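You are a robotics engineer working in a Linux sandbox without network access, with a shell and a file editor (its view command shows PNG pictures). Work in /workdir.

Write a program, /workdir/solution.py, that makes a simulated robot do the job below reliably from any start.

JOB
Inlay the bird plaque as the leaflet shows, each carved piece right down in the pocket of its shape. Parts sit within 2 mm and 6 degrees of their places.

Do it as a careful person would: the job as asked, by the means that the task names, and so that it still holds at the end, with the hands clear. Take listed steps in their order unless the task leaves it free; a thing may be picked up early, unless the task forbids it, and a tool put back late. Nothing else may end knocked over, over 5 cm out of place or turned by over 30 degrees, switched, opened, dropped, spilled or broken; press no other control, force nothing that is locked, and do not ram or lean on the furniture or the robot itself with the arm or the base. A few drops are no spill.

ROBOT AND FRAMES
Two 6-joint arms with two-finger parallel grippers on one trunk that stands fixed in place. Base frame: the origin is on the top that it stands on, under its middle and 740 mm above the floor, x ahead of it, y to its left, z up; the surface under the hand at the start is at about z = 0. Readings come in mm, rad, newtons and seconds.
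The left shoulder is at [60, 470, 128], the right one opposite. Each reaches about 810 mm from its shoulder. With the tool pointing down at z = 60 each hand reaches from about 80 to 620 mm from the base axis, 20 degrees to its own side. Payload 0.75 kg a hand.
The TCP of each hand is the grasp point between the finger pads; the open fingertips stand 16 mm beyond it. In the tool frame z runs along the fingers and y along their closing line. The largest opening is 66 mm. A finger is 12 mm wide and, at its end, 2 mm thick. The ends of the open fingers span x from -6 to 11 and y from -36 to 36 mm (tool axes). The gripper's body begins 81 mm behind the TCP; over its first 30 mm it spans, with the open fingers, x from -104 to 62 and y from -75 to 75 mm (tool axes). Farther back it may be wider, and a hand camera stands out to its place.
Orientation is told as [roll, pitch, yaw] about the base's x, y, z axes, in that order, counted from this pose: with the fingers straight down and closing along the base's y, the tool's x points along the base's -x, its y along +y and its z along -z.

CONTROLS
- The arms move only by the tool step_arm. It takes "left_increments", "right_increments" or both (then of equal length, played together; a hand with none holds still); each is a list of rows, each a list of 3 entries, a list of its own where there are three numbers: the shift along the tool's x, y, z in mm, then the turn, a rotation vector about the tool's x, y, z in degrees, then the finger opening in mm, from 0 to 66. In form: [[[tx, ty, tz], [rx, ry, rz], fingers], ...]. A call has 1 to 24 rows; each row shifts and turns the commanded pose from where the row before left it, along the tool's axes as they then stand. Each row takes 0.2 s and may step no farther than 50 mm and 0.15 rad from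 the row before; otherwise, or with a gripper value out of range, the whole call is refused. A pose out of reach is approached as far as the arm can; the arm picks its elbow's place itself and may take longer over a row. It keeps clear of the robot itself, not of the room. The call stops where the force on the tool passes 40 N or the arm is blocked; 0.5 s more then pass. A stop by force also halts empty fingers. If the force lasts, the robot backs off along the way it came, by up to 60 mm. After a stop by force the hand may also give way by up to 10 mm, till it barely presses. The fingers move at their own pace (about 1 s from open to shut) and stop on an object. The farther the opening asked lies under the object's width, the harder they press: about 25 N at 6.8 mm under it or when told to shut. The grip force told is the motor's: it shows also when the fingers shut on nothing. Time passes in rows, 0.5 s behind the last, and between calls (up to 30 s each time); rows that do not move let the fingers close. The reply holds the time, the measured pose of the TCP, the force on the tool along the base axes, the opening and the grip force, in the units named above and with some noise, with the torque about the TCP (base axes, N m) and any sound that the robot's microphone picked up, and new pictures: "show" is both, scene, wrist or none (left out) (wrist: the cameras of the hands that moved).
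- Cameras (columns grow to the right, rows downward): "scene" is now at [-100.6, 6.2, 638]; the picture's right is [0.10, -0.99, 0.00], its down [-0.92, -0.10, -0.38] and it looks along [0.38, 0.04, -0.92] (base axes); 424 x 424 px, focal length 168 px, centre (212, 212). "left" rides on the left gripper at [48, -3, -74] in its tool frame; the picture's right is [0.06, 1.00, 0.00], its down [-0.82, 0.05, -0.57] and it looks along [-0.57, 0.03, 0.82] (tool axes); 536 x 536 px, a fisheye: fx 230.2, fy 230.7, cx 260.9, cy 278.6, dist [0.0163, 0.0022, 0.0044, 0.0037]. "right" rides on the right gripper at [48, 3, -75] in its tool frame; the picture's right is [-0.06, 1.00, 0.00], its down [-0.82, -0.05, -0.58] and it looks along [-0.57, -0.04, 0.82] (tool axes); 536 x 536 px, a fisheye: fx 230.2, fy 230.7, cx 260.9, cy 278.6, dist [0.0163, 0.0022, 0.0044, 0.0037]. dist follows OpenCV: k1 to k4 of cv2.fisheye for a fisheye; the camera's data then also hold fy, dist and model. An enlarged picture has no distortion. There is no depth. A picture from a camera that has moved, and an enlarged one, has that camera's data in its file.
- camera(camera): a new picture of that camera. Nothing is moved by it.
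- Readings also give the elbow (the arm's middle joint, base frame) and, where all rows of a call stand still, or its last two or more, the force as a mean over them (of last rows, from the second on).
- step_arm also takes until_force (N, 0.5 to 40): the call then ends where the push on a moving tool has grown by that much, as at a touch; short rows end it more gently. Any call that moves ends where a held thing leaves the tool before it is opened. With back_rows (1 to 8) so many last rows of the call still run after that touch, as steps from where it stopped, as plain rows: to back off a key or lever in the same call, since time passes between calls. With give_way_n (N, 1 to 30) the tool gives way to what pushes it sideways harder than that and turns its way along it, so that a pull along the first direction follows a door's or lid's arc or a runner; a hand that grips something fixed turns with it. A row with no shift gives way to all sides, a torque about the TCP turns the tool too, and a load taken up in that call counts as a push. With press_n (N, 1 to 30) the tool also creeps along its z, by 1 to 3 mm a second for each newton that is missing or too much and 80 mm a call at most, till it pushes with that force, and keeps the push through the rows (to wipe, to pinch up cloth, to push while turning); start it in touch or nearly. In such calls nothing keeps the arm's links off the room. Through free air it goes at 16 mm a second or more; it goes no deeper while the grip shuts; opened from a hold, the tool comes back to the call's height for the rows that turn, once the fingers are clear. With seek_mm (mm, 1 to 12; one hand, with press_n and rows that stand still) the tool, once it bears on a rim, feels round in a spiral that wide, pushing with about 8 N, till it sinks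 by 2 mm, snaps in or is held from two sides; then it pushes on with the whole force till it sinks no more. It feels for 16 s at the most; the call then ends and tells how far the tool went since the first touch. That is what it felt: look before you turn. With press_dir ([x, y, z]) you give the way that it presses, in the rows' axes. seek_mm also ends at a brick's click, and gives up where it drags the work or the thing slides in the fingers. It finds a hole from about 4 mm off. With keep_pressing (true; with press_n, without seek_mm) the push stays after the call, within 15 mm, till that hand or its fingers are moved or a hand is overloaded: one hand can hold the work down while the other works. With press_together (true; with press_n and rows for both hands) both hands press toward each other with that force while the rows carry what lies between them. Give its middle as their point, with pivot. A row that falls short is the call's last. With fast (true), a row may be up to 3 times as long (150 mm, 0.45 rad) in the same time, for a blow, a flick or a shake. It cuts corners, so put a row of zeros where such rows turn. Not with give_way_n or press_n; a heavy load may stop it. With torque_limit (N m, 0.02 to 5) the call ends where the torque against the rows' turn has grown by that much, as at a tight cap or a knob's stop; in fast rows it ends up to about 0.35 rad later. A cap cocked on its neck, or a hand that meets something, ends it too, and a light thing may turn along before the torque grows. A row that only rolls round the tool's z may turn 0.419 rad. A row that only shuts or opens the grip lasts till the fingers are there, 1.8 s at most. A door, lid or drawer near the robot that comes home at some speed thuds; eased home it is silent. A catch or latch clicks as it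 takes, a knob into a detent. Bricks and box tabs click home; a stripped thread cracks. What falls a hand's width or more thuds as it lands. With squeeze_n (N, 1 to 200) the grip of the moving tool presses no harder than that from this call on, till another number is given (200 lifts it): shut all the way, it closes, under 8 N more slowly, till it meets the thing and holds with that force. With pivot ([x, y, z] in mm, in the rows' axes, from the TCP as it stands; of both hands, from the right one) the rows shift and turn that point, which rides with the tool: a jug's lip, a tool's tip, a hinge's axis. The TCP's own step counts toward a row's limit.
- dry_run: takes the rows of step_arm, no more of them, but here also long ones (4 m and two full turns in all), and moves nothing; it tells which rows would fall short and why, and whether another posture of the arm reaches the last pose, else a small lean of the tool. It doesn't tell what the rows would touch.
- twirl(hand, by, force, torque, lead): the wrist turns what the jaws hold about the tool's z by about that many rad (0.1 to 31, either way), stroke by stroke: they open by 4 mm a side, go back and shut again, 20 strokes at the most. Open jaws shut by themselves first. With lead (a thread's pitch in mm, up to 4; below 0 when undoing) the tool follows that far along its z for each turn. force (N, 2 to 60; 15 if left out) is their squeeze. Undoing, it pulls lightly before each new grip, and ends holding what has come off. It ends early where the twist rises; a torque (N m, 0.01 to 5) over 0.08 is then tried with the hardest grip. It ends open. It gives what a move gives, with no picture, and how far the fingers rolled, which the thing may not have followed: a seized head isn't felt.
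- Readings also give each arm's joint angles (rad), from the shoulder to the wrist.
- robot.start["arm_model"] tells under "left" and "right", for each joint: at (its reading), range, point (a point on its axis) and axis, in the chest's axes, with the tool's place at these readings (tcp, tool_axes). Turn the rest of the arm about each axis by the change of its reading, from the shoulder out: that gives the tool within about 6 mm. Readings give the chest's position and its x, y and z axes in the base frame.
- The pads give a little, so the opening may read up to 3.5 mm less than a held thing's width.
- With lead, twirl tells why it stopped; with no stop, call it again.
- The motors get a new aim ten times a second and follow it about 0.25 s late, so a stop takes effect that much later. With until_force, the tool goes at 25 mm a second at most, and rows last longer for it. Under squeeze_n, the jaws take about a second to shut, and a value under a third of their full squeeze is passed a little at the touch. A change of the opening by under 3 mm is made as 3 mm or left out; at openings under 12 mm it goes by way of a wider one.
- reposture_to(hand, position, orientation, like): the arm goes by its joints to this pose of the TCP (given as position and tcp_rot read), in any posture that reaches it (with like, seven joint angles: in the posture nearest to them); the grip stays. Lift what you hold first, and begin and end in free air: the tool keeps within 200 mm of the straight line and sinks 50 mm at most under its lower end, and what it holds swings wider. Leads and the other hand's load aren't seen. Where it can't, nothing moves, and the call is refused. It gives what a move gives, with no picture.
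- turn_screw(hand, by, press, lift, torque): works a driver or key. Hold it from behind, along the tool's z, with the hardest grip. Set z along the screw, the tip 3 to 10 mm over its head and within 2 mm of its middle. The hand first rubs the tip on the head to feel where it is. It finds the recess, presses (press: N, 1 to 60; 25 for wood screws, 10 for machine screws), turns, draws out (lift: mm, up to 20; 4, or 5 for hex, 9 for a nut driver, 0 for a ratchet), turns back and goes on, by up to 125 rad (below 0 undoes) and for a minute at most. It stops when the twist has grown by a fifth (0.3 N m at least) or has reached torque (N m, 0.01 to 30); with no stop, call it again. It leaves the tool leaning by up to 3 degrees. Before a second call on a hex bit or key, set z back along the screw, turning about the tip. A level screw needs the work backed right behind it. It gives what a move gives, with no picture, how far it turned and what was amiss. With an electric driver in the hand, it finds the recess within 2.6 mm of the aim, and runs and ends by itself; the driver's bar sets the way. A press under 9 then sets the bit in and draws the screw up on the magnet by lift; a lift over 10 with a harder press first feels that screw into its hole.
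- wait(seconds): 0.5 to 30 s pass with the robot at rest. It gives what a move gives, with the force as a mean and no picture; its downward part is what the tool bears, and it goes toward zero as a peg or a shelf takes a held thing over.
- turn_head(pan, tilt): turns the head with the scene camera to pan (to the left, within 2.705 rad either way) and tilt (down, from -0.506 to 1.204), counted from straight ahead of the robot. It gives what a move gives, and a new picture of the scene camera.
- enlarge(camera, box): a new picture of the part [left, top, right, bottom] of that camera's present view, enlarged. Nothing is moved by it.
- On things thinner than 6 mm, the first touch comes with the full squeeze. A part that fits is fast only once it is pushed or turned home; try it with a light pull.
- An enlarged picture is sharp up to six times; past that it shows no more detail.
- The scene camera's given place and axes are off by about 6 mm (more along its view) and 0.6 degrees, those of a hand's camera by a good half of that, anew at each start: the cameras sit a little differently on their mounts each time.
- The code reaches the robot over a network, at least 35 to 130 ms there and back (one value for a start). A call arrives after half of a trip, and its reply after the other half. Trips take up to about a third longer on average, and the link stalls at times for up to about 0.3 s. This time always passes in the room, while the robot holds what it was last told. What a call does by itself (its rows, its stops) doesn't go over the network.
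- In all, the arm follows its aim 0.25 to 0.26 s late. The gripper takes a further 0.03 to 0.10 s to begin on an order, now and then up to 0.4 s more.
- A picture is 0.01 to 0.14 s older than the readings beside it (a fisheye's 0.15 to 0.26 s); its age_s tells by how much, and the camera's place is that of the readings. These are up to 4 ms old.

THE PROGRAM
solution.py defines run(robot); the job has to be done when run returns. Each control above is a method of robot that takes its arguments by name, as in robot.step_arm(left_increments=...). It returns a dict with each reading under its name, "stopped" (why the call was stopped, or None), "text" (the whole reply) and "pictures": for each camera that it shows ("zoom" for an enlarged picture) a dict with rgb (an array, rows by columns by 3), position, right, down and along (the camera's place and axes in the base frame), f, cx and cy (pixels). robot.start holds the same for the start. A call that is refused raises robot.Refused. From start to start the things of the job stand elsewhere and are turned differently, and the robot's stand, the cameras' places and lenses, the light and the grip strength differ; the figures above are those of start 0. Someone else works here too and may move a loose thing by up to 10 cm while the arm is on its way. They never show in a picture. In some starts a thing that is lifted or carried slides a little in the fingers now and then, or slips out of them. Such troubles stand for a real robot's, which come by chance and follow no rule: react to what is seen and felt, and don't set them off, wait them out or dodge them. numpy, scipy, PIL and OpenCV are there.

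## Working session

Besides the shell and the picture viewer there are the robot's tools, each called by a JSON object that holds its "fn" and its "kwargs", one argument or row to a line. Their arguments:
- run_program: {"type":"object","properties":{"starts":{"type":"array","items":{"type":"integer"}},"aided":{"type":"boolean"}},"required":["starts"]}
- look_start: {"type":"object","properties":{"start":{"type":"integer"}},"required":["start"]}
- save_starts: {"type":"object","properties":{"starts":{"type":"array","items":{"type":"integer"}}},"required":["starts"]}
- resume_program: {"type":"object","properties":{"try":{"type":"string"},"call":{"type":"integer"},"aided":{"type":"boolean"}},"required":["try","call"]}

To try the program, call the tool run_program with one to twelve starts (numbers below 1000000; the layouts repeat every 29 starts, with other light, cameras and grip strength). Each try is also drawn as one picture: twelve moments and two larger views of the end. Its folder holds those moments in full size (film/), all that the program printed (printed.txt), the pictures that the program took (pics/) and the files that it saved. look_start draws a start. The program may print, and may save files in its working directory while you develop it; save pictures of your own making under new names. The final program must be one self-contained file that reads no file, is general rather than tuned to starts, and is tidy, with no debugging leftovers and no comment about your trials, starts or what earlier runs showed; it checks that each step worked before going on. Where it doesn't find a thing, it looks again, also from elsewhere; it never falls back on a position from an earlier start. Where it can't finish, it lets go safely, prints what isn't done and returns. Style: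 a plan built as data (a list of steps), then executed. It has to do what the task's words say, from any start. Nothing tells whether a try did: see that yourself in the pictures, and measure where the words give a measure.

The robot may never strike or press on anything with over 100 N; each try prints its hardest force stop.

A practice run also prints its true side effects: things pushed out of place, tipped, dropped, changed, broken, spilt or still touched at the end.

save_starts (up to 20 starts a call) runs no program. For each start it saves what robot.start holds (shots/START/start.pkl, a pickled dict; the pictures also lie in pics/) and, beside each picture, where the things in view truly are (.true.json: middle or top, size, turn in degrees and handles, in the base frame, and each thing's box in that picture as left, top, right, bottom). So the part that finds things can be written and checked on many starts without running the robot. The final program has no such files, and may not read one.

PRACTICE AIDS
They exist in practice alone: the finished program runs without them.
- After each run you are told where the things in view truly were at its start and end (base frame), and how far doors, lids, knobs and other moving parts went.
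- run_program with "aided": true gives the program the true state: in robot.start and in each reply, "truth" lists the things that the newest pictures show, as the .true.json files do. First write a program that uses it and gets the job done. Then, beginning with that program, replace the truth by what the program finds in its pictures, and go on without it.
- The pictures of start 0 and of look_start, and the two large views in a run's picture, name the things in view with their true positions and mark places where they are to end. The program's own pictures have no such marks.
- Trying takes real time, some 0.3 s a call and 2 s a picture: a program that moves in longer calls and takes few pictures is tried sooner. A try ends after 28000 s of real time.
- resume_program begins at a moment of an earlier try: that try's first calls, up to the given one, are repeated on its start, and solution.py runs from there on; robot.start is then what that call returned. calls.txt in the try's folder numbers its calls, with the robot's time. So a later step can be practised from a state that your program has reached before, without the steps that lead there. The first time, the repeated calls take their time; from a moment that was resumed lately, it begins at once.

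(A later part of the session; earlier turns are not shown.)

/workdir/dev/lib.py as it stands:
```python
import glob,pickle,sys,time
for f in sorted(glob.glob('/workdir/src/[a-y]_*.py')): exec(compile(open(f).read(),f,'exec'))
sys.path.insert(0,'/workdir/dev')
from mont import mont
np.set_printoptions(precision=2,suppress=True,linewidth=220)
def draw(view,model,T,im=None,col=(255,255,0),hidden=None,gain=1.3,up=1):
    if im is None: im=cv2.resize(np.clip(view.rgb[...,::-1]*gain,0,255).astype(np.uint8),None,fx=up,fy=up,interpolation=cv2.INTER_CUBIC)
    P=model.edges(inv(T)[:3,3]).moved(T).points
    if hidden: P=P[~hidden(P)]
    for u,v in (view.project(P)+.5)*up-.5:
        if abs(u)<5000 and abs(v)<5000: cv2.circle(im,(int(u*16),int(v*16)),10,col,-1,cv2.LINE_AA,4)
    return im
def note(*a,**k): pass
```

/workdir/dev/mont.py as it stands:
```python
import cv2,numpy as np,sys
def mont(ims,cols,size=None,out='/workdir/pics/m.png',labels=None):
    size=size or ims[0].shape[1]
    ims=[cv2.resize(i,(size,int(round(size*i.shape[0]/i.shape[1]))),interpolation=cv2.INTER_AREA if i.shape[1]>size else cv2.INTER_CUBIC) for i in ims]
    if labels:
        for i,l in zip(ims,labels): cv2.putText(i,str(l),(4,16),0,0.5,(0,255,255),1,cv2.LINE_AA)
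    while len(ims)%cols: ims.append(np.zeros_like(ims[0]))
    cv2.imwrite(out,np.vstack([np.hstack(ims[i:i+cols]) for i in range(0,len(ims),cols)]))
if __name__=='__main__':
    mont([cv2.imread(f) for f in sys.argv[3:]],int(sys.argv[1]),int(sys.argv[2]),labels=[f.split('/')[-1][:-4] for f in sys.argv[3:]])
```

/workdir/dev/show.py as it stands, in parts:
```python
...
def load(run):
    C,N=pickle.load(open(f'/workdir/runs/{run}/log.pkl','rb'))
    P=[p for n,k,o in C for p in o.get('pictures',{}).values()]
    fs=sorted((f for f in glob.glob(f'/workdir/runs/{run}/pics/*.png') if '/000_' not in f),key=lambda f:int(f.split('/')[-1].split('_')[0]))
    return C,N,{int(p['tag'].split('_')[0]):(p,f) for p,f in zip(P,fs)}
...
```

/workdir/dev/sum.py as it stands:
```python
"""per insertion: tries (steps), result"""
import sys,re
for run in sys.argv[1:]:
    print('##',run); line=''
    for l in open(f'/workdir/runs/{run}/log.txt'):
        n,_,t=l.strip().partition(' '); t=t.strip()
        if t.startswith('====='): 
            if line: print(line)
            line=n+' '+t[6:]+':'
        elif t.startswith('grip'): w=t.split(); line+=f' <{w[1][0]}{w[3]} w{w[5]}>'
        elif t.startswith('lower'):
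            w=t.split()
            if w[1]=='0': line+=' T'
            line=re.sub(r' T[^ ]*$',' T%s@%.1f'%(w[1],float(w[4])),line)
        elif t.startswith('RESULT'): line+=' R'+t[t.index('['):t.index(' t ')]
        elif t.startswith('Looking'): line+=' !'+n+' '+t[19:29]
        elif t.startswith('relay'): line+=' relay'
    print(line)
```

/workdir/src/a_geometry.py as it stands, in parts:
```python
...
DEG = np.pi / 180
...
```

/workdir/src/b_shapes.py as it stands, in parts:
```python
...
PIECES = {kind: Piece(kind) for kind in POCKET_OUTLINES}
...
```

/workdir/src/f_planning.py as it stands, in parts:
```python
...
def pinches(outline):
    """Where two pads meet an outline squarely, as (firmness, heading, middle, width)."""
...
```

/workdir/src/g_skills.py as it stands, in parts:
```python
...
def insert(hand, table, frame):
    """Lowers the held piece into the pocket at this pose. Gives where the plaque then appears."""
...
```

```bash
cd /workdir && python3 dev/sum.py 016_start36 016_start49 | cut -c1-330; grep -n "STOP\|Looking" runs/016_start36/log.txt | head -30 | cut -c1-250
```

```text
## 016_start36
#0 :
#15 body: <l10 w44> T8@-0.1 R[-0.37 -0.14 0.02 | 0.1 0.2 0.0] 1.0
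#52 wing: <l10 w51> T15@-0.1 R[0.38 0.55 -0.06 | -0.5 0.2 -0.4] 0.91
#103 tail: <l0 w18> T6@-0.0 R[-0.21 -0.39 -0.03 | -0.0 -0.6 -0.4] 0.97
#141 branch: <l10 w15> T6@0.3 R[-0.20 -0.32 0.25 | 0.1 -0.9 -0.1] 0.96
#179 left long leaf: <r0 w21> relay <l0 w21> T5@0.4 R[-0.32 0.60 -0.24 | 0.5 0.6 -0.2] 0.94
#252 upper long leaf: <r30 w21> T8@-0.6 R[-0.40 -0.21 -0.14 | 0.1 -0.4 -0.1] 0.92
#295 lower long leaf: <r0 w21> T4@0.3 R[-0.70 0.08 -0.14 | 0.3 0.3 0.1] 0.97
#334 upper short leaf: <l30 w28> !#349 short leaf <r0 w25> !#356 hand was s <r0 w25> !#362 hand was s <r0 w25> !#368 hand was s <r0 w25> !#374 hand was s <r0 w25> !#380 hand was s <r0 w25> !#386 hand was s <r0 w25> !#392 hand was s <r0 w25> !#398 hand was s <r0 w25> !#404 hand was s
#409 right short leaf: <r10 w25> !#410 hand was s <r10 w25> !#416 hand was s <r10 w25> !#422 hand was s <r10 w25> !#428 hand was s <r10 w25> !#434 hand was s <r10 w25> !#440 hand was s <r10 w25> !#446 hand was s <r10 w25> !#452 hand was s <r10 w25> !#458 hand was s <r10 w25> !#464 hand was s
#469 lower short leaf: <r20 w28> !#478 short leaf <r20 w28> !#484 hand was s <r20 w28> !#490 hand was s <r20 w28> !#496 hand was s <r20 w28> !#502 hand was s <r20 w28> !#508 hand was s <r20 w28> !#516 hand was s <r20 w28> !#524 hand was s <r20 w28> !#532 hand was s <l30 w25> !#538 hand was s
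#544 upper berry: <l0 w18> T8@5.9 T5@0.2 R[-0.36 0.45 0.78 | -0.0 0.3 -0.0] 0.86
#594 lower berry: <l20 w18> T8@1.1 R[-0.10 -0.39 1.86 | -0.3 0.2 0.0] 1.0
#635 True:
#641 body:
#641 wing:
#641 tail:
#641 branch: <l0 w15> R[-0.57 -0.72 -0.15 | -0.0 -0.5 -0.1] 0.93
#647 left long leaf:
#647 upper long leaf:
#647 lower long leaf:
#647 upper short leaf: <l30 w25> T4@0.2 R[0.28 0.13 0.22 | -0.2 0.1 1.1] 0.85
#684 right short leaf: <r20 w24> T8@0.5 R[0.28 0.14 -0.86 | 1.5 0.2 0.1] 0.98
#725 lower short leaf: <r0 w25> relay <l0 w25> T15@0.9 R[0.01 0.67 0.47 | -0.2 0.4 0.3] 0.92
#810 upper berry:
#810 lower berry:
## 016_start49
#0 :
#15 body: <l0 w44> T5@0.4 R[0.54 0.01 0.04 | 0.1 0.0 -0.1] 0.99
#47 wing: <l10 w51> T8@0.3 R[-1.51 -0.49 0.02 | -0.5 0.3 0.1] 0.91
#88 tail: <l0 w18> T13@0.1 R[-0.31 -0.19 0.35 | -0.2 -0.4 0.0] 0.97
#137 branch: <l10 w15> T19@-0.1 R[-0.05 -0.28 0.03 | -0.2 -1.1 -0.1] 0.9
#196 left long leaf: <r30 w21> !#200 long leaf  <r20 w21> T10@-0.3 R[-0.37 -0.04 -0.18 | -0.0 -0.1 0.2] 0.91
#253 upper long leaf: <r10 w21> T6@0.6 R[0.14 0.02 0.60 | -0.6 0.3 -0.2] 0.97
#290 lower long leaf: <r0 w21> T10@-0.1 R[0.77 -0.27 -0.18 | 0.0 0.0 -0.2] 0.96
#334 upper short leaf: <r30 w25> T14@0.3 R[-0.21 -0.16 -0.28 | -0.2 0.1 -0.3] 0.83
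#380 right short leaf: <r0 w25> T12@0.1 R[-0.29 0.26 -0.19 | -0.5 0.4 0.1] 0.91
#425 lower short leaf: <r0 w25> relay <l0 w25> !#481 plaque is  <l0 w25> relay <l0 w25> !#548 plaque is  <l0 w25> relay <l0 w25> !#617 plaque is  <l0 w25> T12@2.2 R[0.30 0.71 1.18 | 1.0 -0.7 -0.3] 0.87
#677 upper berry: <l10 w18> !#692 plaque is  <l10 w18> !#726 plaque is  <l10 w18> T12@0.2 R[-0.44 -0.30 0.73 | 0.2 -0.0 -0.0] 0.87
#789 lower berry: <l10 w18> T12@0.5 R[-0.29 -0.13 -0.16 | 0.3 -0.7 -0.0] 0.89
#838 True:
#844 body:
#844 wing:
#844 tail:
#844 branch:
#844 left long leaf:
#844 upper long leaf:
#844 lower long leaf:
#844 upper short leaf:
#844 right short leaf:
#844 lower short leaf:
#844 upper berry:
#844 lower berry:
254:#349 Looking again: the short leaf is not between the fingers.
255:#351 STOP lag left [ 45. 504. 164.]
256:#352 STOP lag left [ 46. 500. 170.]
262:#356 STOP right stopped in row 8 (right hand): the force on the tool passed its limit at 41 N (the readings are from after the stop) (hand on the other arm); the commanded pose is now the measured one [-39.  37. -77.]
263:#356 Looking again: the hand was stopped on its way.
269:#362 STOP lag right [-39.  30. -62.]
270:#362 Looking again: the hand was stopped on its way.
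271:#363 STOP lag right [-39.  30. -61.]
277:#368 STOP right stopped in row 10 (right hand): the force on the tool passed its limit at 52 N (the readings are from after the stop) (hand on the other arm); the commanded pose is now the measured one [-40.  26. -76.]
278:#368 Looking again: the hand was stopped on its way.
286:#374 STOP right stopped in row 8 (right hand): the force on the tool passed its limit at 44 N (the readings are from after the stop) (hand on the other arm); the commanded pose is now the measured one [-35.  23. -85.]
287:#374 Looking again: the hand was stopped on its way.
295:#380 STOP right stopped in row 8 (right hand): the force on the tool passed its limit at 44 N (the readings are from after the stop) (hand on the other arm); the commanded pose is now the measured one [-36.  24. -85.]
296:#380 Looking again: the hand was stopped on its way.
304:#386 STOP right stopped in row 8 (right hand): the force on the tool passed its limit at 53 N (the readings are from after the stop) (hand on the other arm); the commanded pose is now the measured one [-29.  28. -82.]
305:#386 Looking again: the hand was stopped on its way.
313:#392 STOP right stopped in row 8 (right hand): the force on the tool passed its limit at 47 N (the readings are from after the stop) (hand on the other arm); the commanded pose is now the measured one [-36.  26. -84.]
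314:#392 Looking again: the hand was stopped on its way.
322:#398 STOP right stopped in row 8 (right hand): the force on the tool passed its limit at 54 N (the readings are from after the stop) (hand on the other arm); the commanded pose is now the measured one [-39.  28. -81.]
323:#398 Looking again: the hand was stopped on its way.
331:#404 STOP right stopped in row 8 (right hand): the force on the tool passed its limit at 44 N (the readings are from after the stop) (hand on the other arm); the commanded pose is now the measured one [-34.  28. -86.]
332:#404 Looking again: the hand was stopped on its way.
341:#410 STOP right stopped in row 8 (right hand): the force on the tool passed its limit at 48 N (the readings are from after the stop) (hand on the other arm); the commanded pose is now the measured one [-29.  29. -89.]
342:#410 Looking again: the hand was stopped on its way.
350:#416 STOP right stopped in row 8 (right hand): the force on the tool passed its limit at 55 N (the readings are from after the stop) (hand on the other arm); the commanded pose is now the measured one [-36.  30. -87.]
351:#416 Looking again: the hand was stopped on its way.
359:#422 STOP right stopped in row 8 (right hand): the force on the tool passed its limit at 48 N (the readings are from after the stop) (hand on the other arm); the commanded pose is now the measured one [-30.  25. -99.]
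360:#422 Looking again: the hand was stopped on its way.
367:#428 STOP right stopped in row 8 (right hand): the force on the tool passed its limit at 44 N (the readings are from after the stop) (hand on the other arm); the commanded pose is now the measured one [-36.  31. -78.]
368:#428 Looking again: the hand was stopped on its way.
```

View /workdir/runs/016_start36/film.png

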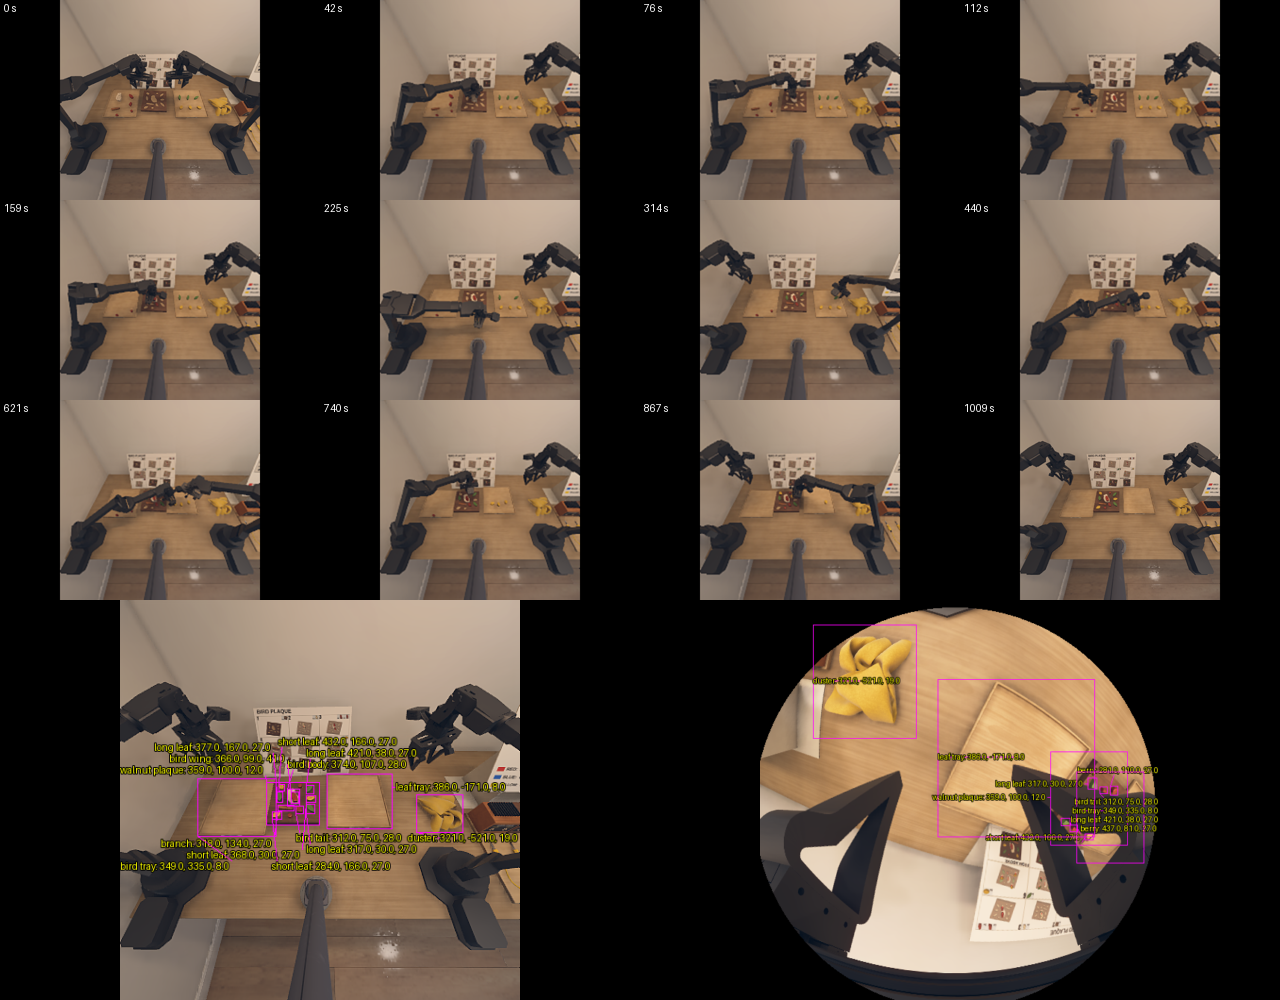

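```bash
cd /workdir && sed -n 240,263p runs/016_start36/log.txt | cut -c1-220; python3 - <<'EOF'
import sys; sys.path.insert(0,'dev')
from show import load
import numpy as np
C,N,P=load('016_start36')
for i in list(range(334,354))+list(range(536,544)):
    n,k,o=C[i]
    if n=='step_arm':
        s='left' if 'left_increments' in k else 'right'
        print(i+1,s,len(k[s+'_increments']),k[s+'_increments'][-1][2],o[s+'_position'],o[s+'_tcp_rot'],o[s+'_joint angles'],o[s+'_contact_force'],o[s+'_gripper_width'],o['clock'])
    else: print(i+1,n)
print(C[350][2]['text'])
print(C[349][2]['text'])
EOF
```

```text
#325   lower 2 [-0.30 -0.17 2.41 | -0.0 -0.0 0.3] astray 0.43 1
#327   fit plaque 327_right 0.80 154
#327   lower 3 [-0.54 0.18 0.74 | -0.9 -0.9 0.2] astray 0.63 1
#328   lower 4 [-0.92 0.28 0.27 | -0.1 -0.1 0.1] astray 0.99 1
#333   fit plaque 333_right 0.89 390
#334   fit refit long leaf 334_zoom 0.97 101
#334 RESULT lower long leaf [-0.70 0.08 -0.14 | 0.3 0.3 0.1] 0.97 t 345.9
#334 ===== upper short leaf
#334  grip left 4.6 30 width 28 at [ 293. -172.    6.]
#338   fit search short leaf 338_zoom 0.92 108
#338   seen short leaf [4.74 -6.88 -0.42 | -4.5 5.6 6.8]
#341   fit refit short leaf 341_zoom 0.86 115
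#341   over grip [1.39 -2.75 1.81 | 0.0 -0.7 -0.3]
#347   at grip [-1.29 -0.70 -1.78 | -0.1 -0.4 0.1]
#349 Looking again: the short leaf is not between the fingers.
#351 STOP lag left [ 45. 504. 164.]
#352 STOP lag left [ 46. 500. 170.]
#355   fit survey 354_zoom 0.61 292
#355    cand short leaf [ 293. -322.    6.] 0.97 0.72 0.75
#355    cand short leaf [ 293. -247.    6.] 0.96 0.72 0.71
#355 survey (array([362.,  52.]), -91) [array([343., 326.]), array([ 350., -245.])] [('short leaf', [293.0, -322.0, 6.0], 0.59), ('short leaf', [293.0, -247.0, 6.0], 0.56)] Counter({'berry': 2, 'short leaf': 1})
#355  grip right 7.0 0 width 25 at [ 293. -247.    6.]
#356 STOP right stopped in row 8 (right hand): the force on the tool passed its limit at 41 N (the readings are from after the stop) (hand on the other arm); the commanded pose is now the measured one [-39.  37. -77.]
#356 Looking again: the hand was stopped on its way.
335 right 2 66.0 [323.7, -32.2, 68.9] [0.031, -0.009, 0.75] [1.018, 0.593, 0.0, 1.23, 0.03, 1.302, 0.26] [-0.6, -0.7, -1.8] 66.0 347.5
336 right 15 66.0 [341.3, -329.1, 270.6] [0.012, -0.003, 0.392] [0.457, -0.143, 0.0, 1.592, 0.012, 1.689, 0.065] [2.4, 1.6, 1.3] 66.0 351.0
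337 left 21 66.0 [290.5, -163.4, 74.4] [0.008, -0.522, -1.418] [1.192, 0.934, 0.0, 0.672, 0.119, 1.026, -0.258] [0.1, -2.3, 0.9] 66.0 355.8
338 enlarge
339 left 4 43.828271137557834 [293.6, -170.6, 56.0] [-0.12, -0.511, -1.246] [1.176, 1.016, 0.0, 0.578, 0.178, 1.054, -0.152] [-2.0, 5.4, 1.2] 43.9 357.4
340 left 3 43.828271137557834 [295.7, -171.7, 50.6] [-0.149, -0.519, -1.213] [1.169, 1.018, 0.0, 0.595, 0.197, 1.026, -0.141] [1.1, -1.1, 0.7] 43.9 358.6
341 enlarge
342 left 2 43.828271137557834 [298.0, -172.2, 44.4] [-0.148, -0.505, -1.215] [1.166, 1.052, 0.0, 0.543, 0.197, 1.058, -0.141] [-3.3, 7.6, -1.3] 43.9 359.7
343 left 3 43.828271137557834 [298.5, -171.7, 31.9] [-0.144, -0.506, -1.218] [1.166, 1.056, 0.0, 0.579, 0.199, 1.018, -0.154] [2.0, -5.5, 0.0] 43.9 360.8
344 left 2 43.828271137557834 [297.2, -170.7, 26.6] [-0.143, -0.503, -1.222] [1.168, 1.051, 0.0, 0.606, 0.201, 1.0, -0.159] [2.7, -7.0, -0.7] 43.9 361.8
345 left 3 43.828271137557834 [294.9, -170.2, 28.5] [-0.147, -0.496, -1.222] [1.169, 1.047, 0.0, 0.604, 0.202, 1.012, -0.157] [1.6, -2.6, -1.1] 43.9 362.9
346 left 2 43.828271137557834 [295.9, -171.6, 35.1] [-0.143, -0.51, -1.222] [1.169, 1.038, 0.0, 0.602, 0.201, 1.007, -0.155] [2.0, -5.0, -1.8] 43.9 363.9
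347 left 3 43.828271137557834 [296.0, -172.0, 35.9] [-0.143, -0.515, -1.222] [1.169, 1.037, 0.0, 0.604, 0.201, 1.004, -0.155] [-0.6, 1.9, -1.3] 43.9 365.0
348 left 2 0.0 [296.1, -172.3, 40.0] [-0.143, -0.515, -1.225] [1.169, 1.037, 0.0, 0.592, 0.201, 1.016, -0.157] [-1.9, 2.9, 0.0] 0.0 366.7
349 left 4 0.0 [295.8, -172.9, 64.8] [-0.145, -0.517, -1.226] [1.169, 1.033, 0.0, 0.517, 0.194, 1.091, -0.14] [-2.9, 6.9, 0.2] 0.0 368.1
350 left 2 0.0 [295.5, -172.2, 69.4] [-0.145, -0.513, -1.225] [1.169, 1.031, 0.0, 0.503, 0.192, 1.11, -0.136] [-2.7, 6.5, -1.3] 0.0 369.0
351 left 22 66.0 [295.0, -174.1, 105.9] [-0.147, -0.529, -1.231] [1.169, 1.101, 0.0, 0.246, 0.185, 1.279, -0.108] [-0.7, 1.4, -0.2] 58.4 370.0
352 left 21 66.0 [293.6, -169.8, 100.3] [-0.148, -0.499, -1.227] [1.169, 1.091, 0.0, 0.281, 0.182, 1.285, -0.103] [0.2, -0.3, -1.1] 65.3 370.9
353 enlarge
354 enlarge
537 enlarge
538 left 8 66.0 [356.5, -33.3, 31.1] [0.079, -0.211, -0.6] [1.096, 0.824, 0.0, 0.955, -0.18, 1.218, 0.553] [3.7, -10.9, 5.3] 65.0 686.2
539 left 5 66.0 [364.9, -33.0, 58.3] [0.091, -0.18, -0.579] [1.082, 0.857, 0.0, 0.798, -0.169, 1.375, 0.532] [-1.6, 1.5, -0.3] 65.3 688.0
540 left 18 66.0 [311.3, 334.1, 328.3] [0.223, 0.241, -0.091] [0.559, 0.003, 0.0, 1.265, -0.112, 2.185, 0.391] [2.4, -1.6, 2.0] 65.3 691.8
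541 left 7 66.0 [337.2, 333.7, 271.8] [0.002, 0.007, -0.381] [0.457, -0.154, 0.0, 1.599, -0.002, 1.705, 0.075] [2.1, -1.8, 1.9] 65.3 693.7
542 enlarge
543 enlarge
544 enlarge
clock: 370.0
left_position: [295.0, -174.1, 105.9]
left_tcp_rot: [-0.147, -0.529, -1.231]
left_contact_force: [-0.7, 1.4, -0.2]
left_torque: [-0.02, -0.03, -0.03]
left_gripper_width: 58.4
left_grip_force: 0.5
left_joint angles: [1.169, 1.101, 0.0, 0.246, 0.185, 1.279, -0.108]
left_elbow: [175.1, 199.1, 210.0]
left hand out of reach, approached as far as the arm can: row 2 (row 2: the arm is stretched; short by 8.0 mm and 0.0 rad)
right_position: [340.0, -330.7, 270.1]
right_tcp_rot: [0.01, -0.001, 0.392]
right_contact_force: [0.8, 1.4, -0.3]
right_torque: [0.02, -0.01, -0.03]
right_gripper_width: 66.0
right_grip_force: 0.0
right_joint angles: [0.456, -0.148, 0.0, 1.597, 0.01, 1.691, 0.063]
right_elbow: [73.0, -464.1, 434.0]
left joints allow a turn about the tool's z of: [2.967, -3.142]
chest position: [0.0, 0.1, 127.9]
chest axes: [[1.0, 0.0, 0.0], [0.0, 1.0, 0.0], [0.0, 0.0, 1.0]]
head pan, tilt: [0.007, 0.955]
clock: 369.0
left_position: [295.5, -172.2, 69.4]
left_tcp_rot: [-0.145, -0.513, -1.225]
left_contact_force: [-2.7, 6.5, -1.3]
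left_torque: [-0.04, 0.01, -0.03]
left_gripper_width: 0.0
left_grip_force: 17.9
left_joint angles: [1.169, 1.031, 0.0, 0.503, 0.192, 1.11, -0.136]
left_elbow: [173.0, 205.2, 231.1]
right_position: [340.0, -330.6, 270.1]
right_tcp_rot: [0.01, -0.001, 0.392]
right_contact_force: [1.7, 1.1, 0.2]
right_torque: [0.02, -0.01, -0.05]
right_gripper_width: 66.0
right_grip_force: 0.1
right_joint angles: [0.456, -0.148, 0.0, 1.597, 0.01, 1.691, 0.063]
right_elbow: [73.0, -463.0, 433.8]
left joints allow a turn about the tool's z of: [2.793, -3.142]
chest position: [0.0, 0.1, 127.9]
chest axes: [[1.0, 0.0, 0.0], [0.0, 1.0, 0.0], [0.0, 0.0, 1.0]]
head pan, tilt: [0.007, 0.955]
```

```bash
cd /workdir && python3 dev/show.py 3 420 016_start36 338 341 355p 473 476 481p && sed -n '/^#469/,/^#484/p' runs/016_start36/log.txt | cut -c1-200; sed -n '/^#532/,/^#545/p' runs/016_start36/log.txt | cut -c1-260
```

```text
#532 STOP right stopped in row 5 (right hand): the force on the tool passed its limit at 46 N (the readings are from after the stop) (hand on the other arm); the commanded pose is now the measured one [-19. -31. -54.]
#532 Looking again: the hand was stopped at the short leaf.
#537   fit survey 536_zoom 0.65 308
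#537    cand berry [219. 341.   6.] 0.86 0.79 0.86
#537    cand berry [256. 233.   6.] 0.81 0.66 0.81
#537    cand short leaf [ 323. -177.    6.] 0.92 0.72 0.69
#537    cand short leaf [ 327. -121.    6.] 0.80 0.61 0.60
#537    cand berry [256. 233.   6.] 0.80 0.66 0.82
#537    cand short leaf [ 323. -177.    6.] 0.92 0.72 0.70
#537    cand short leaf [ 346. -244.    6.] 0.91 0.72 0.69
#537    cand short leaf [ 326. -121.    6.] 0.82 0.60 0.59
#537 survey (array([363.,  56.]), -91) [array([349., 323.]), array([ 380., -179.])] [('berry', [219.0, 341.0, 6.0], 0.54), ('short leaf', [323.0, -177.0, 6.0], 0.51), ('short leaf', [346.0, -244.0, 6.0], 0.5), ('berry', [256.0, 233.0, 6.0], 0.39), ('short leaf
#537  grip left 1.9 30 width 25 at [ 326. -121.    6.]
#538 STOP lag left [-32. -85.  43.]
#538 Looking again: the hand was stopped on its way.
#539 STOP lag left [-41. -85.  54.]
#540 STOP lag left [ 29.  -4. -58.]
#544   fit survey 543_zoom 0.95 470
#544    cand berry [254. 258.   6.] 1.00 0.81 0.92
#544    cand berry [216. 366.   6.] 0.87 0.76 0.91
#544    cand short leaf [ 331. -103.    6.] 0.95 0.71 0.75
#544    cand short leaf [ 323. -155.    6.] 0.90 0.73 0.70
#544    cand short leaf [ 347. -221.    6.] 0.95 0.43 0.65
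#544    cand short leaf [ 331. -103.    6.] 0.96 0.71 0.75
#544    cand short leaf [ 323. -155.    6.] 0.88 0.73 0.69
#544    cand short leaf [ 347. -221.    6.] 0.93 0.72 0.69
#544 survey (array([357., 114.]), -89) [array([346., 353.]), array([ 383., -155.])] [('berry', [254.0, 258.0, 6.0], 0.77), ('short leaf', [331.0, -103.0, 6.0], 0.57), ('berry', [216.0, 366.0, 6.0], 0.55), ('short leaf', [347.0, -221.0, 6.0], 0.52), ('short lea
#544 ===== upper berry
#544  grip left -0.2 0 width 18 at [254. 258.   6.]
#546   fit search berry 546_zoom 0.89 47
#546   seen berry [11.24 -10.44 1.82 | -2.8 0.1 0.0]
#549   fit refit berry 549_zoom 0.81 44
#549   over grip [-1.11 -1.46 0.19 | -0.7 -0.5 0.1]
#552   at grip [0.01 0.10 -0.95 | 0.1 -0.1 -0.0]
#555   fit refit berry 555_zoom 0.83 45
#555   held berry 0.83 moved [0.17 0.07 0.93 | 0.5 -2.7 -0.0] width 17.2 18.0
#557   fit refit berry 557_zoom 0.81 44
#557   held berry 0.81 moved [-0.00 0.02 0.08 | -0.0 0.1 -0.0] width 17.2 18.0
#558   fit plaque 558_left 0.96 244
#558   plaque seen [0.89 12.51 0.26 | 2.3 -3.4 7.9]
#561   fit plaque 561_left 0.82 201
#565   fit refit berry 565_zoom 0.87 45
#565   held berry 0.87 moved [-0.06 0.00 0.18 | 0.0 -0.3 -0.0] width 17.2 18.0
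#566   fit plaque 566_left 0.77 190
#566   lower 0 [0.36 0.64 7.57 | -0.4 -0.4 -0.1] astray 0.75 0
#567   lower 1 [-0.89 -0.46 5.89 | -0.3 0.1 -0.1] astray 1.03 0
#568   lower 2 [-0.92 -0.57 5.91 | -0.0 0.3 0.2] astray 1.11 0
#570   fit plaque 570_left 0.78 185
#570   lower 3 [-0.61 -0.38 5.76 | 0.1 0.2 -0.1] astray 0.73 0
#571   lower 4 [1.59 -0.68 8.61 | -0.2 -0.4 -0.0] astray 1.74 0
#572   lower 5 [0.49 1.16 8.03 | 0.3 -0.1 -0.1] astray 1.27 1
#574   fit plaque 574_left 0.78 186
#574   lower 6 [-0.62 0.22 6.61 | 0.2 0.2 -0.0] astray 0.67 2
#575   lower 7 [-0.58 -0.16 6.32 | 0.1 0.2 0.5] astray 0.68 3
#576   lower 8 [-0.51 -0.70 5.93 | 0.1 0.2 0.4] astray 0.93 4
#580   fit refit berry 580_zoom 0.83 43
#580   held berry 0.83 moved [0.19 0.09 -1.05 | -0.5 2.2 0.0] width 17.2 18.0
#581   fit plaque 581_left 0.78 186
#581   lower 0 [-1.34 0.57 10.18 | -0.5 2.5 -0.2] astray 1.48 0
#582   lower 1 [2.10 2.44 10.55 | 0.3 0.8 -0.1] astray 3.24 1
#583   lower 2 [-0.36 -0.44 7.06 | -0.1 -0.3 -0.1] astray 0.59 2
#585   fit plaque 585_left 0.83 198
#585   lower 3 [-0.38 -0.25 6.16 | 0.3 -0.2 0.0] astray 0.46 1
#586   lower 4 [-1.03 -0.70 0.80 | -0.1 -0.0 0.1] astray 1.27 1
#587   lower 5 [-1.09 -0.82 0.20 | -0.1 -0.0 0.1] astray 1.38 1
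#593   fit plaque 593_left 0.87 412
#594   fit refit berry 594_zoom 0.86 32
#594 RESULT upper berry [-0.36 0.45 0.78 | -0.0 0.3 -0.0] 0.86 t 746.5
#594 ===== lower berry
#594  grip left 0.3 20 width 18 at [216. 366.   6.]
#597   fit search berry 597_zoom 0.95 38
#597   seen berry [-9.79 19.47 2.06 | 1.1 -0.9 -0.0]
#600   fit refit berry 600_zoom 0.97 31
#600   over grip [-4.23 -0.48 1.47 | -0.1 1.5 0.2]
#604   at grip [0.97 -0.52 0.37 | 0.2 0.1 0.3]
#607   fit refit berry 607_zoom 0.90 28
#607   held berry 0.9 moved [-2.12 -0.46 0.68 | 0.4 -0.3 0.0] width 17.2 18.0
#609   fit refit berry 609_zoom 1.00 31
#609   held berry 1.0 moved [0.03 -0.01 -0.16 | -0.1 -0.0 -0.0] width 17.2 18.0
#610   fit plaque 610_left 0.95 323
#610   plaque seen [-10.41 5.25 1.71 | 1.8 0.3 8.2]
#613   fit plaque 613_left 0.90 342
#617   fit refit berry 617_zoom 1.00 31
#617   held berry 1.0 moved [0.00 0.02 0.02 | 0.0 0.0 0.0] width 17.2 18.0
#618   fit plaque 618_left 0.88 337
#618   lower 0 [0.64 -0.13 10.57 | 0.2 -0.3 0.2] astray 0.69 0
#619   lower 1 [-1.55 -0.11 8.31 | 0.1 0.5 -0.2] astray 1.59 1
#620   lower 2 [0.08 0.08 6.21 | -0.4 0.1 -0.2] astray 0.15 1
#622   fit plaque 622_left 0.85 330
#622   lower 3 [0.33 0.46 4.03 | -0.3 -0.1 -0.3] astray 0.61 1
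#623   lower 4 [0.13 0.29 1.46 | 0.4 -0.1 -0.2] astray 0.34 1
#624   lower 5 [0.18 0.35 1.35 | 0.3 -0.1 -0.0] astray 0.40 1
#626   fit plaque 626_left 0.82 319
#626   lower 6 [0.15 0.43 1.50 | 0.3 0.0 -0.1] astray 0.46 2
#627   lower 7 [0.25 0.21 1.29 | -0.6 -0.2 0.1] astray 0.35 3
#628   lower 8 [0.24 0.15 1.09 | -0.4 -0.0 0.2] astray 0.31 4
#634   fit plaque 634_left 0.92 552
#635   fit refit berry 635_zoom 1.00 24
#635 RESULT lower berry [-0.10 -0.39 1.86 | -0.3 0.2 0.0] 1.0 t 788.3
#635 ===== True
#640   fit survey 639_zoom 0.96 472
#641   fit inlaid 641_zoom 0.96 758
#641   inlaid body 0.94 97
#641   inlaid wing 0.77 43
#641   inlaid tail 0.97 44
#641   inlaid branch 0.58 43
#641   inlaid left long leaf 0.97 39
#641   inlaid upper long leaf 0.96 48
#641   inlaid lower long leaf 0.97 53
#641   inlaid upper berry 0.95 16
#641   inlaid lower berry 1.0 19
#641    cand short leaf [ 331. -103.    6.] 0.95 0.71 0.75
#641    cand short leaf [ 323. -155.    6.] 0.90 0.73 0.70
#641    cand short leaf [ 347. -221.    6.] 0.94 0.43 0.66
#641    cand short leaf [ 331. -103.    6.] 0.96 0.71 0.75
#641    cand short leaf [ 323. -155.    6.] 0.88 0.73 0.70
#641    cand short leaf [ 347. -221.    6.] 0.94 0.72 0.69
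#641 survey (array([357., 114.]), -89) [array([346., 353.]), array([ 383., -155.])] [('short leaf', [331.0, -103.0, 6.0], 0.57), ('short leaf', [347.0, -221.0, 6.0], 0.52), ('short leaf', [323.0, -155.0, 6.0], 0.49)] Counter()
#641 ===== body
#641 ===== wing
#641 ===== tail
#641 ===== branch
#641  grip left -1.5 0 width 15 at [317. 150.  18.]
#643   fit plaque 643_left 0.90 507
#646   fit plaque 646_left 0.89 516
#647   fit refit branch 647_zoom 0.93 140
#647 RESULT branch [-0.57 -0.72 -0.15 | -0.0 -0.5 -0.1] 0.93 t 805.4
#647 ===== left long leaf
#647 ===== upper long leaf
#647 ===== lower long leaf
#647 ===== upper short leaf
#647  grip left 1.9 30 width 25 at [ 331. -103.    6.]
#649   fit search short leaf 649_zoom 0.92 116
#649   seen short leaf [8.96 -0.86 -1.97 | -6.6 -0.9 6.7]
#655   fit refit short leaf 655_zoom 0.83 111
#655   over grip [2.46 -1.06 3.59 | -0.1 -0.3 0.5]
#660   at grip [-0.49 0.05 -0.30 | -0.2 0.0 -0.2]
#663   fit refit short leaf 663_zoom 0.79 91
#663   held short leaf 0.79 moved [0.25 0.45 0.15 | 0.2 -0.1 -0.3] width 23.4 24.7
#665   fit refit short leaf 665_zoom 0.76 90
#665   held short leaf 0.76 moved [0.14 -0.04 -0.16 | -0.7 -0.5 -0.3] width 23.4 24.7
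#666   fit plaque 666_left 0.99 274
#666   plaque seen [-7.02 -8.91 -4.71 | -2.3 2.3 8.0]
#669   fit plaque 669_left 0.89 277
#672   fit refit short leaf 672_zoom 0.84 96
#672   held short leaf 0.84 moved [0.23 -0.04 -0.14 | 0.0 -0.1 -1.1] width 23.4 24.7
#673   fit plaque 673_left 0.83 239
#673   lower 0 [-0.20 -0.00 10.80 | 0.2 -0.1 -0.7] astray 0.36 0
#674   lower 1 [-1.21 1.17 8.08 | 0.3 0.2 -0.2] astray 1.73 1
#675   lower 2 [0.07 0.48 4.80 | 0.0 0.1 0.5] astray 0.64 1
#677   fit plaque 677_left 0.83 224
#677   lower 3 [0.27 0.56 0.90 | 0.3 0.2 0.3] astray 0.72 1
#678   lower 4 [0.35 0.18 0.20 | -0.0 -0.3 0.5] astray 0.52 1
#683   fit plaque 683_left 0.85 258
#684   fit refit short leaf 684_zoom 0.85 85
#684 RESULT upper short leaf [0.28 0.13 0.22 | -0.2 0.1 1.1] 0.85 t 844.2
#684 ===== right short leaf
#684  grip right 1.4 20 width 24 at [ 323. -155.    6.]
#688   fit search short leaf 688_zoom 0.91 88
#688   seen short leaf [-3.53 -14.43 3.89 | 1.2 1.7 -3.3]
#691   fit refit short leaf 691_zoom 0.99 85
#691   over grip [1.57 -0.61 1.66 | 0.2 -0.8 -0.3]
#695   at grip [-0.41 -0.14 -0.34 | 0.2 0.2 0.0]
#698   fit refit short leaf 698_zoom 0.99 77
#698   held short leaf 0.99 moved [0.54 -0.31 0.46 | -0.9 -1.2 -0.2] width 22.8 24.2
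#700   fit refit short leaf 700_zoom 0.95 73
#700   held short leaf 0.95 moved [0.34 0.11 0.34 | 0.3 -1.3 0.3] width 22.8 24.2
#701   fit plaque 701_right 0.95 590
#701   plaque seen [15.92 -4.71 4.74 | -3.2 1.9 -3.4]
#704   fit plaque 704_right 0.94 607
#707   fit refit short leaf 707_zoom 0.96 74
#707   held short leaf 0.96 moved [0.04 0.17 -0.26 | 0.7 -0.1 -0.1] width 22.8 24.2
#708   fit plaque 708_right 0.94 559
#708   lower 0 [0.56 -1.38 10.04 | 0.5 -0.3 0.3] astray 1.57 0
#709   lower 1 [0.78 0.01 5.41 | -0.1 -0.2 -0.1] astray 0.80 1
#710   lower 2 [-0.12 0.75 7.86 | 0.0 -0.1 0.0] astray 0.76 0
#712   fit plaque 712_right 0.93 551
#712   lower 3 [-0.54 1.70 7.12 | 0.5 0.3 -0.1] astray 1.80 1
#713   lower 4 [-0.69 0.64 7.55 | 0.1 0.2 0.0] astray 0.94 1
#714   lower 5 [-0.33 0.11 7.32 | -0.1 0.2 -0.0] astray 0.35 1
#716   fit plaque 716_right 0.93 553
#716   lower 6 [-0.10 0.14 5.51 | -0.1 0.1 -0.1] astray 0.21 2
#717   lower 7 [0.76 -0.03 2.60 | -0.1 0.0 0.1] astray 0.78 3
#718   lower 8 [0.86 0.08 0.49 | -0.1 -0.1 0.1] astray 0.88 1
#724   fit plaque 724_right 0.91 566
#725   fit refit short leaf 725_zoom 0.98 84
#725 RESULT right short leaf [0.28 0.14 -0.86 | 1.5 0.2 0.1] 0.98 t 888.5
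#725 ===== lower short leaf
#725  grip right 7.0 0 width 25 at [ 347. -221.    6.]
#727   fit search short leaf 727_zoom 0.97 119
#727   seen short leaf [-4.84 -15.69 1.08 | 1.3 2.2 -3.6]
#730   fit refit short leaf 730_zoom 0.95 127
#730   over grip [2.83 0.82 1.00 | -0.6 -0.4 -0.1]
#735   at grip [0.73 0.14 0.53 | 0.1 0.1 0.2]
#738   fit refit short leaf 738_zoom 0.87 93
#738   held short leaf 0.87 moved [-0.08 -0.08 0.51 | -0.3 -0.1 1.0] width 23.4 24.7
#738  relay [160.  20.   0.]
#748   set down [-1.97 -0.39 -6.25 | 0.2 -0.7 -0.1]
#753  grip left -1.0 0 width 25 at [160.  20.   0.]
#757   fit search short leaf 757_zoom 0.98 101
#757   seen short leaf [8.62 9.81 0.66 | 3.8 0.7 12.6]
#762   fit refit short leaf 762_zoom 0.97 117
#762   over grip [1.36 -2.71 0.53 | -0.1 -0.3 0.2]
#769   at grip [1.22 -0.82 1.05 | -0.1 0.2 0.3]
#772   fit refit short leaf 772_zoom 0.92 97
#772   held short leaf 0.92 moved [-0.83 -0.58 0.74 | -0.2 0.2 0.5] width 23.4 24.7
#774   fit refit short leaf 774_zoom 0.84 90
#774   held short leaf 0.84 moved [0.03 -0.00 0.04 | 0.0 0.0 0.1] width 23.4 24.7
#775   fit plaque 775_left 0.72 176
#775   plaque seen [-7.37 9.47 2.13 | 3.6 -0.8 8.6]
#778   fit plaque 778_left 0.73 178
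#782   fit refit short leaf 782_zoom 0.85 92
#782   held short leaf 0.85 moved [0.00 0.06 0.04 | 0.3 0.3 -0.2] width 23.4 24.7
#783   fit plaque 783_left 0.70 170
#783   lower 0 [-0.05 0.26 10.82 | 0.6 0.0 -0.4] astray 0.39 0
#784   lower 1 [-4.08 0.27 10.73 | 0.3 0.9 0.2] astray 4.12 1
#785   lower 2 [1.28 -0.58 6.56 | -0.1 -0.6 0.0] astray 1.41 2
#787   fit plaque 787_left 0.71 162
#787   lower 3 [0.94 0.51 6.01 | -0.2 -0.5 0.1] astray 1.08 0
#788   lower 4 [-0.34 0.81 6.17 | -0.0 0.4 0.0] astray 0.89 0
#789   lower 5 [1.78 0.82 6.38 | 0.1 -0.3 -0.1] astray 1.97 0
#791   fit plaque 791_left 0.72 165
#791   lower 6 [0.41 -0.06 6.97 | -0.0 -0.1 0.0] astray 0.42 0
#792   lower 7 [-0.70 -0.12 5.28 | -0.0 0.1 0.0] astray 0.72 1
#793   lower 8 [-0.93 -0.22 4.68 | -0.0 0.1 0.0] astray 0.96 1
#795   fit plaque 795_left 0.70 161
#795   lower 9 [0.21 -0.11 5.63 | -0.0 -0.0 -0.1] astray 0.25 0
#796   lower 10 [0.45 -0.83 3.05 | -0.0 0.3 0.3] astray 1.02 1
#797   lower 11 [0.42 -0.90 0.76 | 0.0 0.1 -0.2] astray 1.06 1
#799   fit plaque 799_left 0.67 152
#799   lower 12 [0.80 0.45 0.79 | 0.2 -0.5 -0.0] astray 0.92 1
#800   lower 13 [0.23 0.53 0.86 | 0.1 0.1 0.0] astray 0.59 2
#801   lower 14 [0.24 0.39 0.86 | 0.1 0.4 0.0] astray 0.46 3
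#803   fit plaque 803_left 0.66 149
#803   lower 15 [0.14 0.75 0.89 | -0.1 -0.1 0.1] astray 0.79 4
#809   fit plaque 809_left 0.79 344
#810   fit refit short leaf 810_zoom 0.92 76
#810 RESULT lower short leaf [0.01 0.67 0.47 | -0.2 0.4 0.3] 0.92 t 1004.4
#810 ===== upper berry
#810 ===== lower berry
#812 Done: every piece is inlaid.Traceback (most recent call last):
  File "/workdir/dev/show.py", line 26, in <module>
    im,l=picture(run,int(a.rstrip('p')),plain=a.endswith('p')); ims.append(im); labs.append(l)
         ~~~~~~~^^^^^^^^^^^^^^^^^^^^^^^^^^^^^^^^^^^^^^^^^^^^^^
  File "/workdir/dev/show.py", line 14, in picture
    im=pic(run,n)['rgb'][...,::-1]; g=min(2.2,150/max(30,np.percentile(im,70)))
       ~~~^^^^^^^
  File "/workdir/dev/show.py", line 12, in pic
    p,f=load(run)[2][n]; return dict(p,rgb=cv2.imread(f)[...,::-1].copy())
        ~~~~~~~~~~~~^^^
KeyError: 473
```

```bash
cd /workdir && sed -n '/^#469/,/^#478/p' runs/016_start36/log.txt | cut -c1-160 | tail -8; python3 dev/show.py 3 420 016_start36 338 341 355p 471 474 481p
```

```text
#469 ===== lower short leaf
#469  grip right 2.2 20 width 28 at [ 311. -269.    6.]
#471   fit search short leaf 471_zoom 0.86 125
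#471   seen short leaf [-17.18 -5.99 -1.30 | 3.1 -0.4 -4.1]
#474   fit refit short leaf 474_zoom 0.87 108
#474   over grip [1.14 0.85 0.89 | -0.7 2.4 0.7]
#476   at grip [0.26 0.85 -0.39 | 0.1 0.4 -0.1]
#478 Looking again: the short leaf is not between the fingers.
```

View /workdir/pics/m.png

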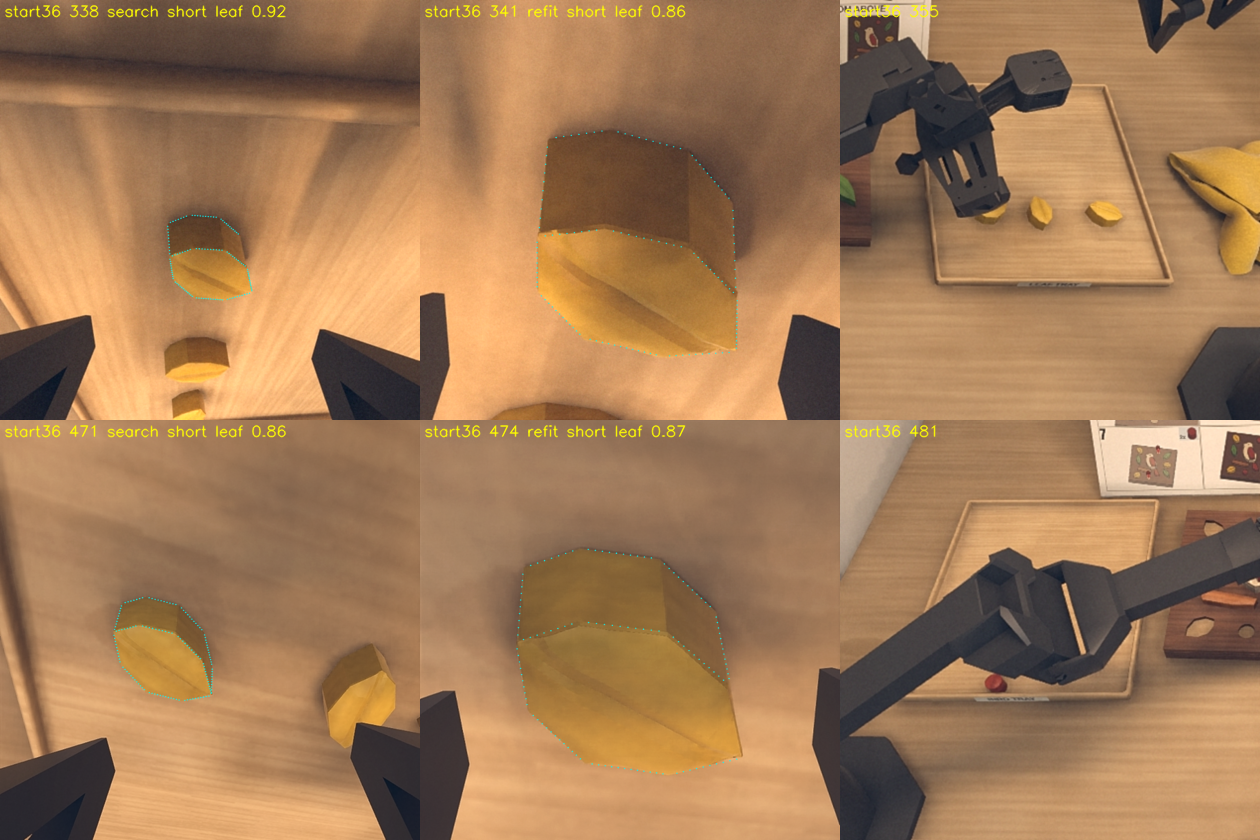

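```bash
cd /workdir && python3 dev/sum.py $(ls runs | grep '^01[456]') | grep -v '^##' | sed 's/^#[0-9]* //' | grep -o '^[a-z ]*:\|<[lr][0-9]* w[0-9]*>\( !#[0-9]* [a-z]* [a-z]*\)\?' | awk '/:$/{k=$(NF-1)" "$NF; next} {sub(/<[lr]/,"");sub(/!#[0-9]*/,"!"); print k,$0}' | sed 's/^[a-z]* berry/berry/; s/^[a-z]*: / /' | sort | uniq -c | sort -k2,3 | awk '{printf "%s; ", $0} END{print ""}' | tr -s ' '; python3 - <<'EOF'
import sys; sys.path.insert(0,'dev')
from lib import *
from show import load
for k in PIECES:
    print(k,[(round(f,1),round(h/DEG),m.round(1).tolist(),round(w,1)) for f,h,m,w in pinches(PIECES[k].outline)][:5])
C,N,P=load('016_start36')
for i in list(range(474,479)):
    n,k,o=C[i]
    if n=='step_arm':
        s='left' if 'left_increments' in k else 'right'
        print(i+1,s,len(k[s+'_increments']),k[s+'_increments'][-1][2],o[s+'_position'],o[s+'_tcp_rot'],o[s+'_contact_force'],o[s+'_gripper_width'],o['clock'])
EOF
```

```text
 1 0 w18> ! berry is; 8 0 w18> ! plaque is; 20 0 w18>; 2 10 w18> ! berry is; 7 10 w18> ! plaque is; 18 10 w18>; 3 20 w18> ! plaque is; 14 20 w18>; 3 30 w18> ! plaque is; 9 body: 0 w44>; 1 body: 10 w44> ! hand was; 10 body: 10 w44>; 1 branch: 0 w15> ! branch is; 30 branch: 0 w15>; 19 branch: 10 w15>; 1 branch: 20 w15>; 1 tail: 0 w18> ! tail is; 23 tail: 0 w18>; 17 tail: 10 w18>; 1 tail: 20 w18>; 4 wing: 0 w25>; 1 wing: 10 w25>; 14 wing: 10 w51>; 1 wing: 20 w25>; 1 long leaf: 30 w21> ! long leaf; 3 long leaf: 20 w20>; 4 long leaf: 10 w20> ! plaque is; 8 long leaf: 20 w21>; 10 long leaf: 10 w20>; 10 long leaf: 30 w21>; 12 long leaf: 0 w20> ! plaque is; 13 long leaf: 10 w21>; 22 long leaf: 0 w21>; 28 long leaf: 0 w20>; 1 short leaf: 20 w28> ! short leaf; 1 short leaf: 30 w24> ! hand was; 1 short leaf: 30 w25> ! hand was; 1 short leaf: 30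 w28> ! short leaf; 2 short leaf: 10 w25>; 2 short leaf: 10 w28>; 2 short leaf: 10 w28> ! plaque is; 2 short leaf: 10 w28> ! short leaf; 3 short leaf: 0 w25> ! plaque is; 3 short leaf: 20 w28>; 3 short leaf: 30 w24> ! short leaf; 4 short leaf: 20 w24>; 4 short leaf: 20 w25>; 5 short leaf: 30 w24>; 8 short leaf: 0 w24> ! plaque is; 8 short leaf: 10 w24>; 8 short leaf: 20 w28> ! hand was; 8 short leaf: 30 w25>; 9 short leaf: 0 w25> ! hand was; 10 short leaf: 10 w25> ! hand was; 25 short leaf: 0 w24>; 32 short leaf: 0 w25>; 
body [(np.float64(3.2), 118, [-2.0, -1.1], np.float64(43.8))]
wing [(np.float64(5.5), 112, [0.2, 0.1], np.float64(24.8)), (np.float64(4.3), 6, [-0.2, 1.9], np.float64(51.0))]
tail [(np.float64(3.4), 110, [-0.5, -0.2], np.float64(18.2)), (np.float64(2.6), 172, [0.2, 1.1], np.float64(28.8))]
branch [(np.float64(10.7), 172, [-0.0, -0.3], np.float64(15.1))]
long leaf [(np.float64(7.2), 10, [-0.1, 0.3], np.float64(20.6)), (np.float64(3.7), 166, [-0.0, -0.1], np.float64(21.5))]
short leaf [(np.float64(6.9), 22, [-0.1, 0.2], np.float64(24.7)), (np.float64(3.6), 166, [-0.1, -0.3], np.float64(24.2)), (np.float64(-0.1), 128, [-4.2, 4.4], np.float64(27.8))]
berry [(np.float64(5.0), 12, [0.0, 0.0], np.float64(18.0)), (np.float64(5.0), 102, [0.0, 0.0], np.float64(18.0)), (np.float64(5.0), 78, [0.0, 0.0], np.float64(18.0)), (np.float64(5.0), 168, [0.0, 0.0], np.float64(18.0)), (np.float64(4.8), 34, [0.0, -0.0], np.float64(17.9))]
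475 right 2 43.828271137557834 [305.5, -289.7, 42.9] [0.024, -0.34, 0.159] [0.2, 0.0, 1.0] 43.9 568.7
476 right 3 43.828271137557834 [304.3, -289.0, 31.6] [0.024, -0.342, 0.159] [0.9, -0.7, 0.9] 43.9 569.9
477 right 2 0.0 [302.9, -288.2, 30.6] [0.028, -0.34, 0.159] [-1.4, 0.9, 0.4] 0.0 571.5
478 right 4 0.0 [298.2, -294.5, 47.7] [0.009, -0.321, 0.159] [0.2, 0.2, -2.4] 0.0 572.8
479 right 4 0.0 [298.5, -294.4, 69.0] [0.009, -0.321, 0.161] [-0.4, 0.4, -1.6] 0.0 574.2
```

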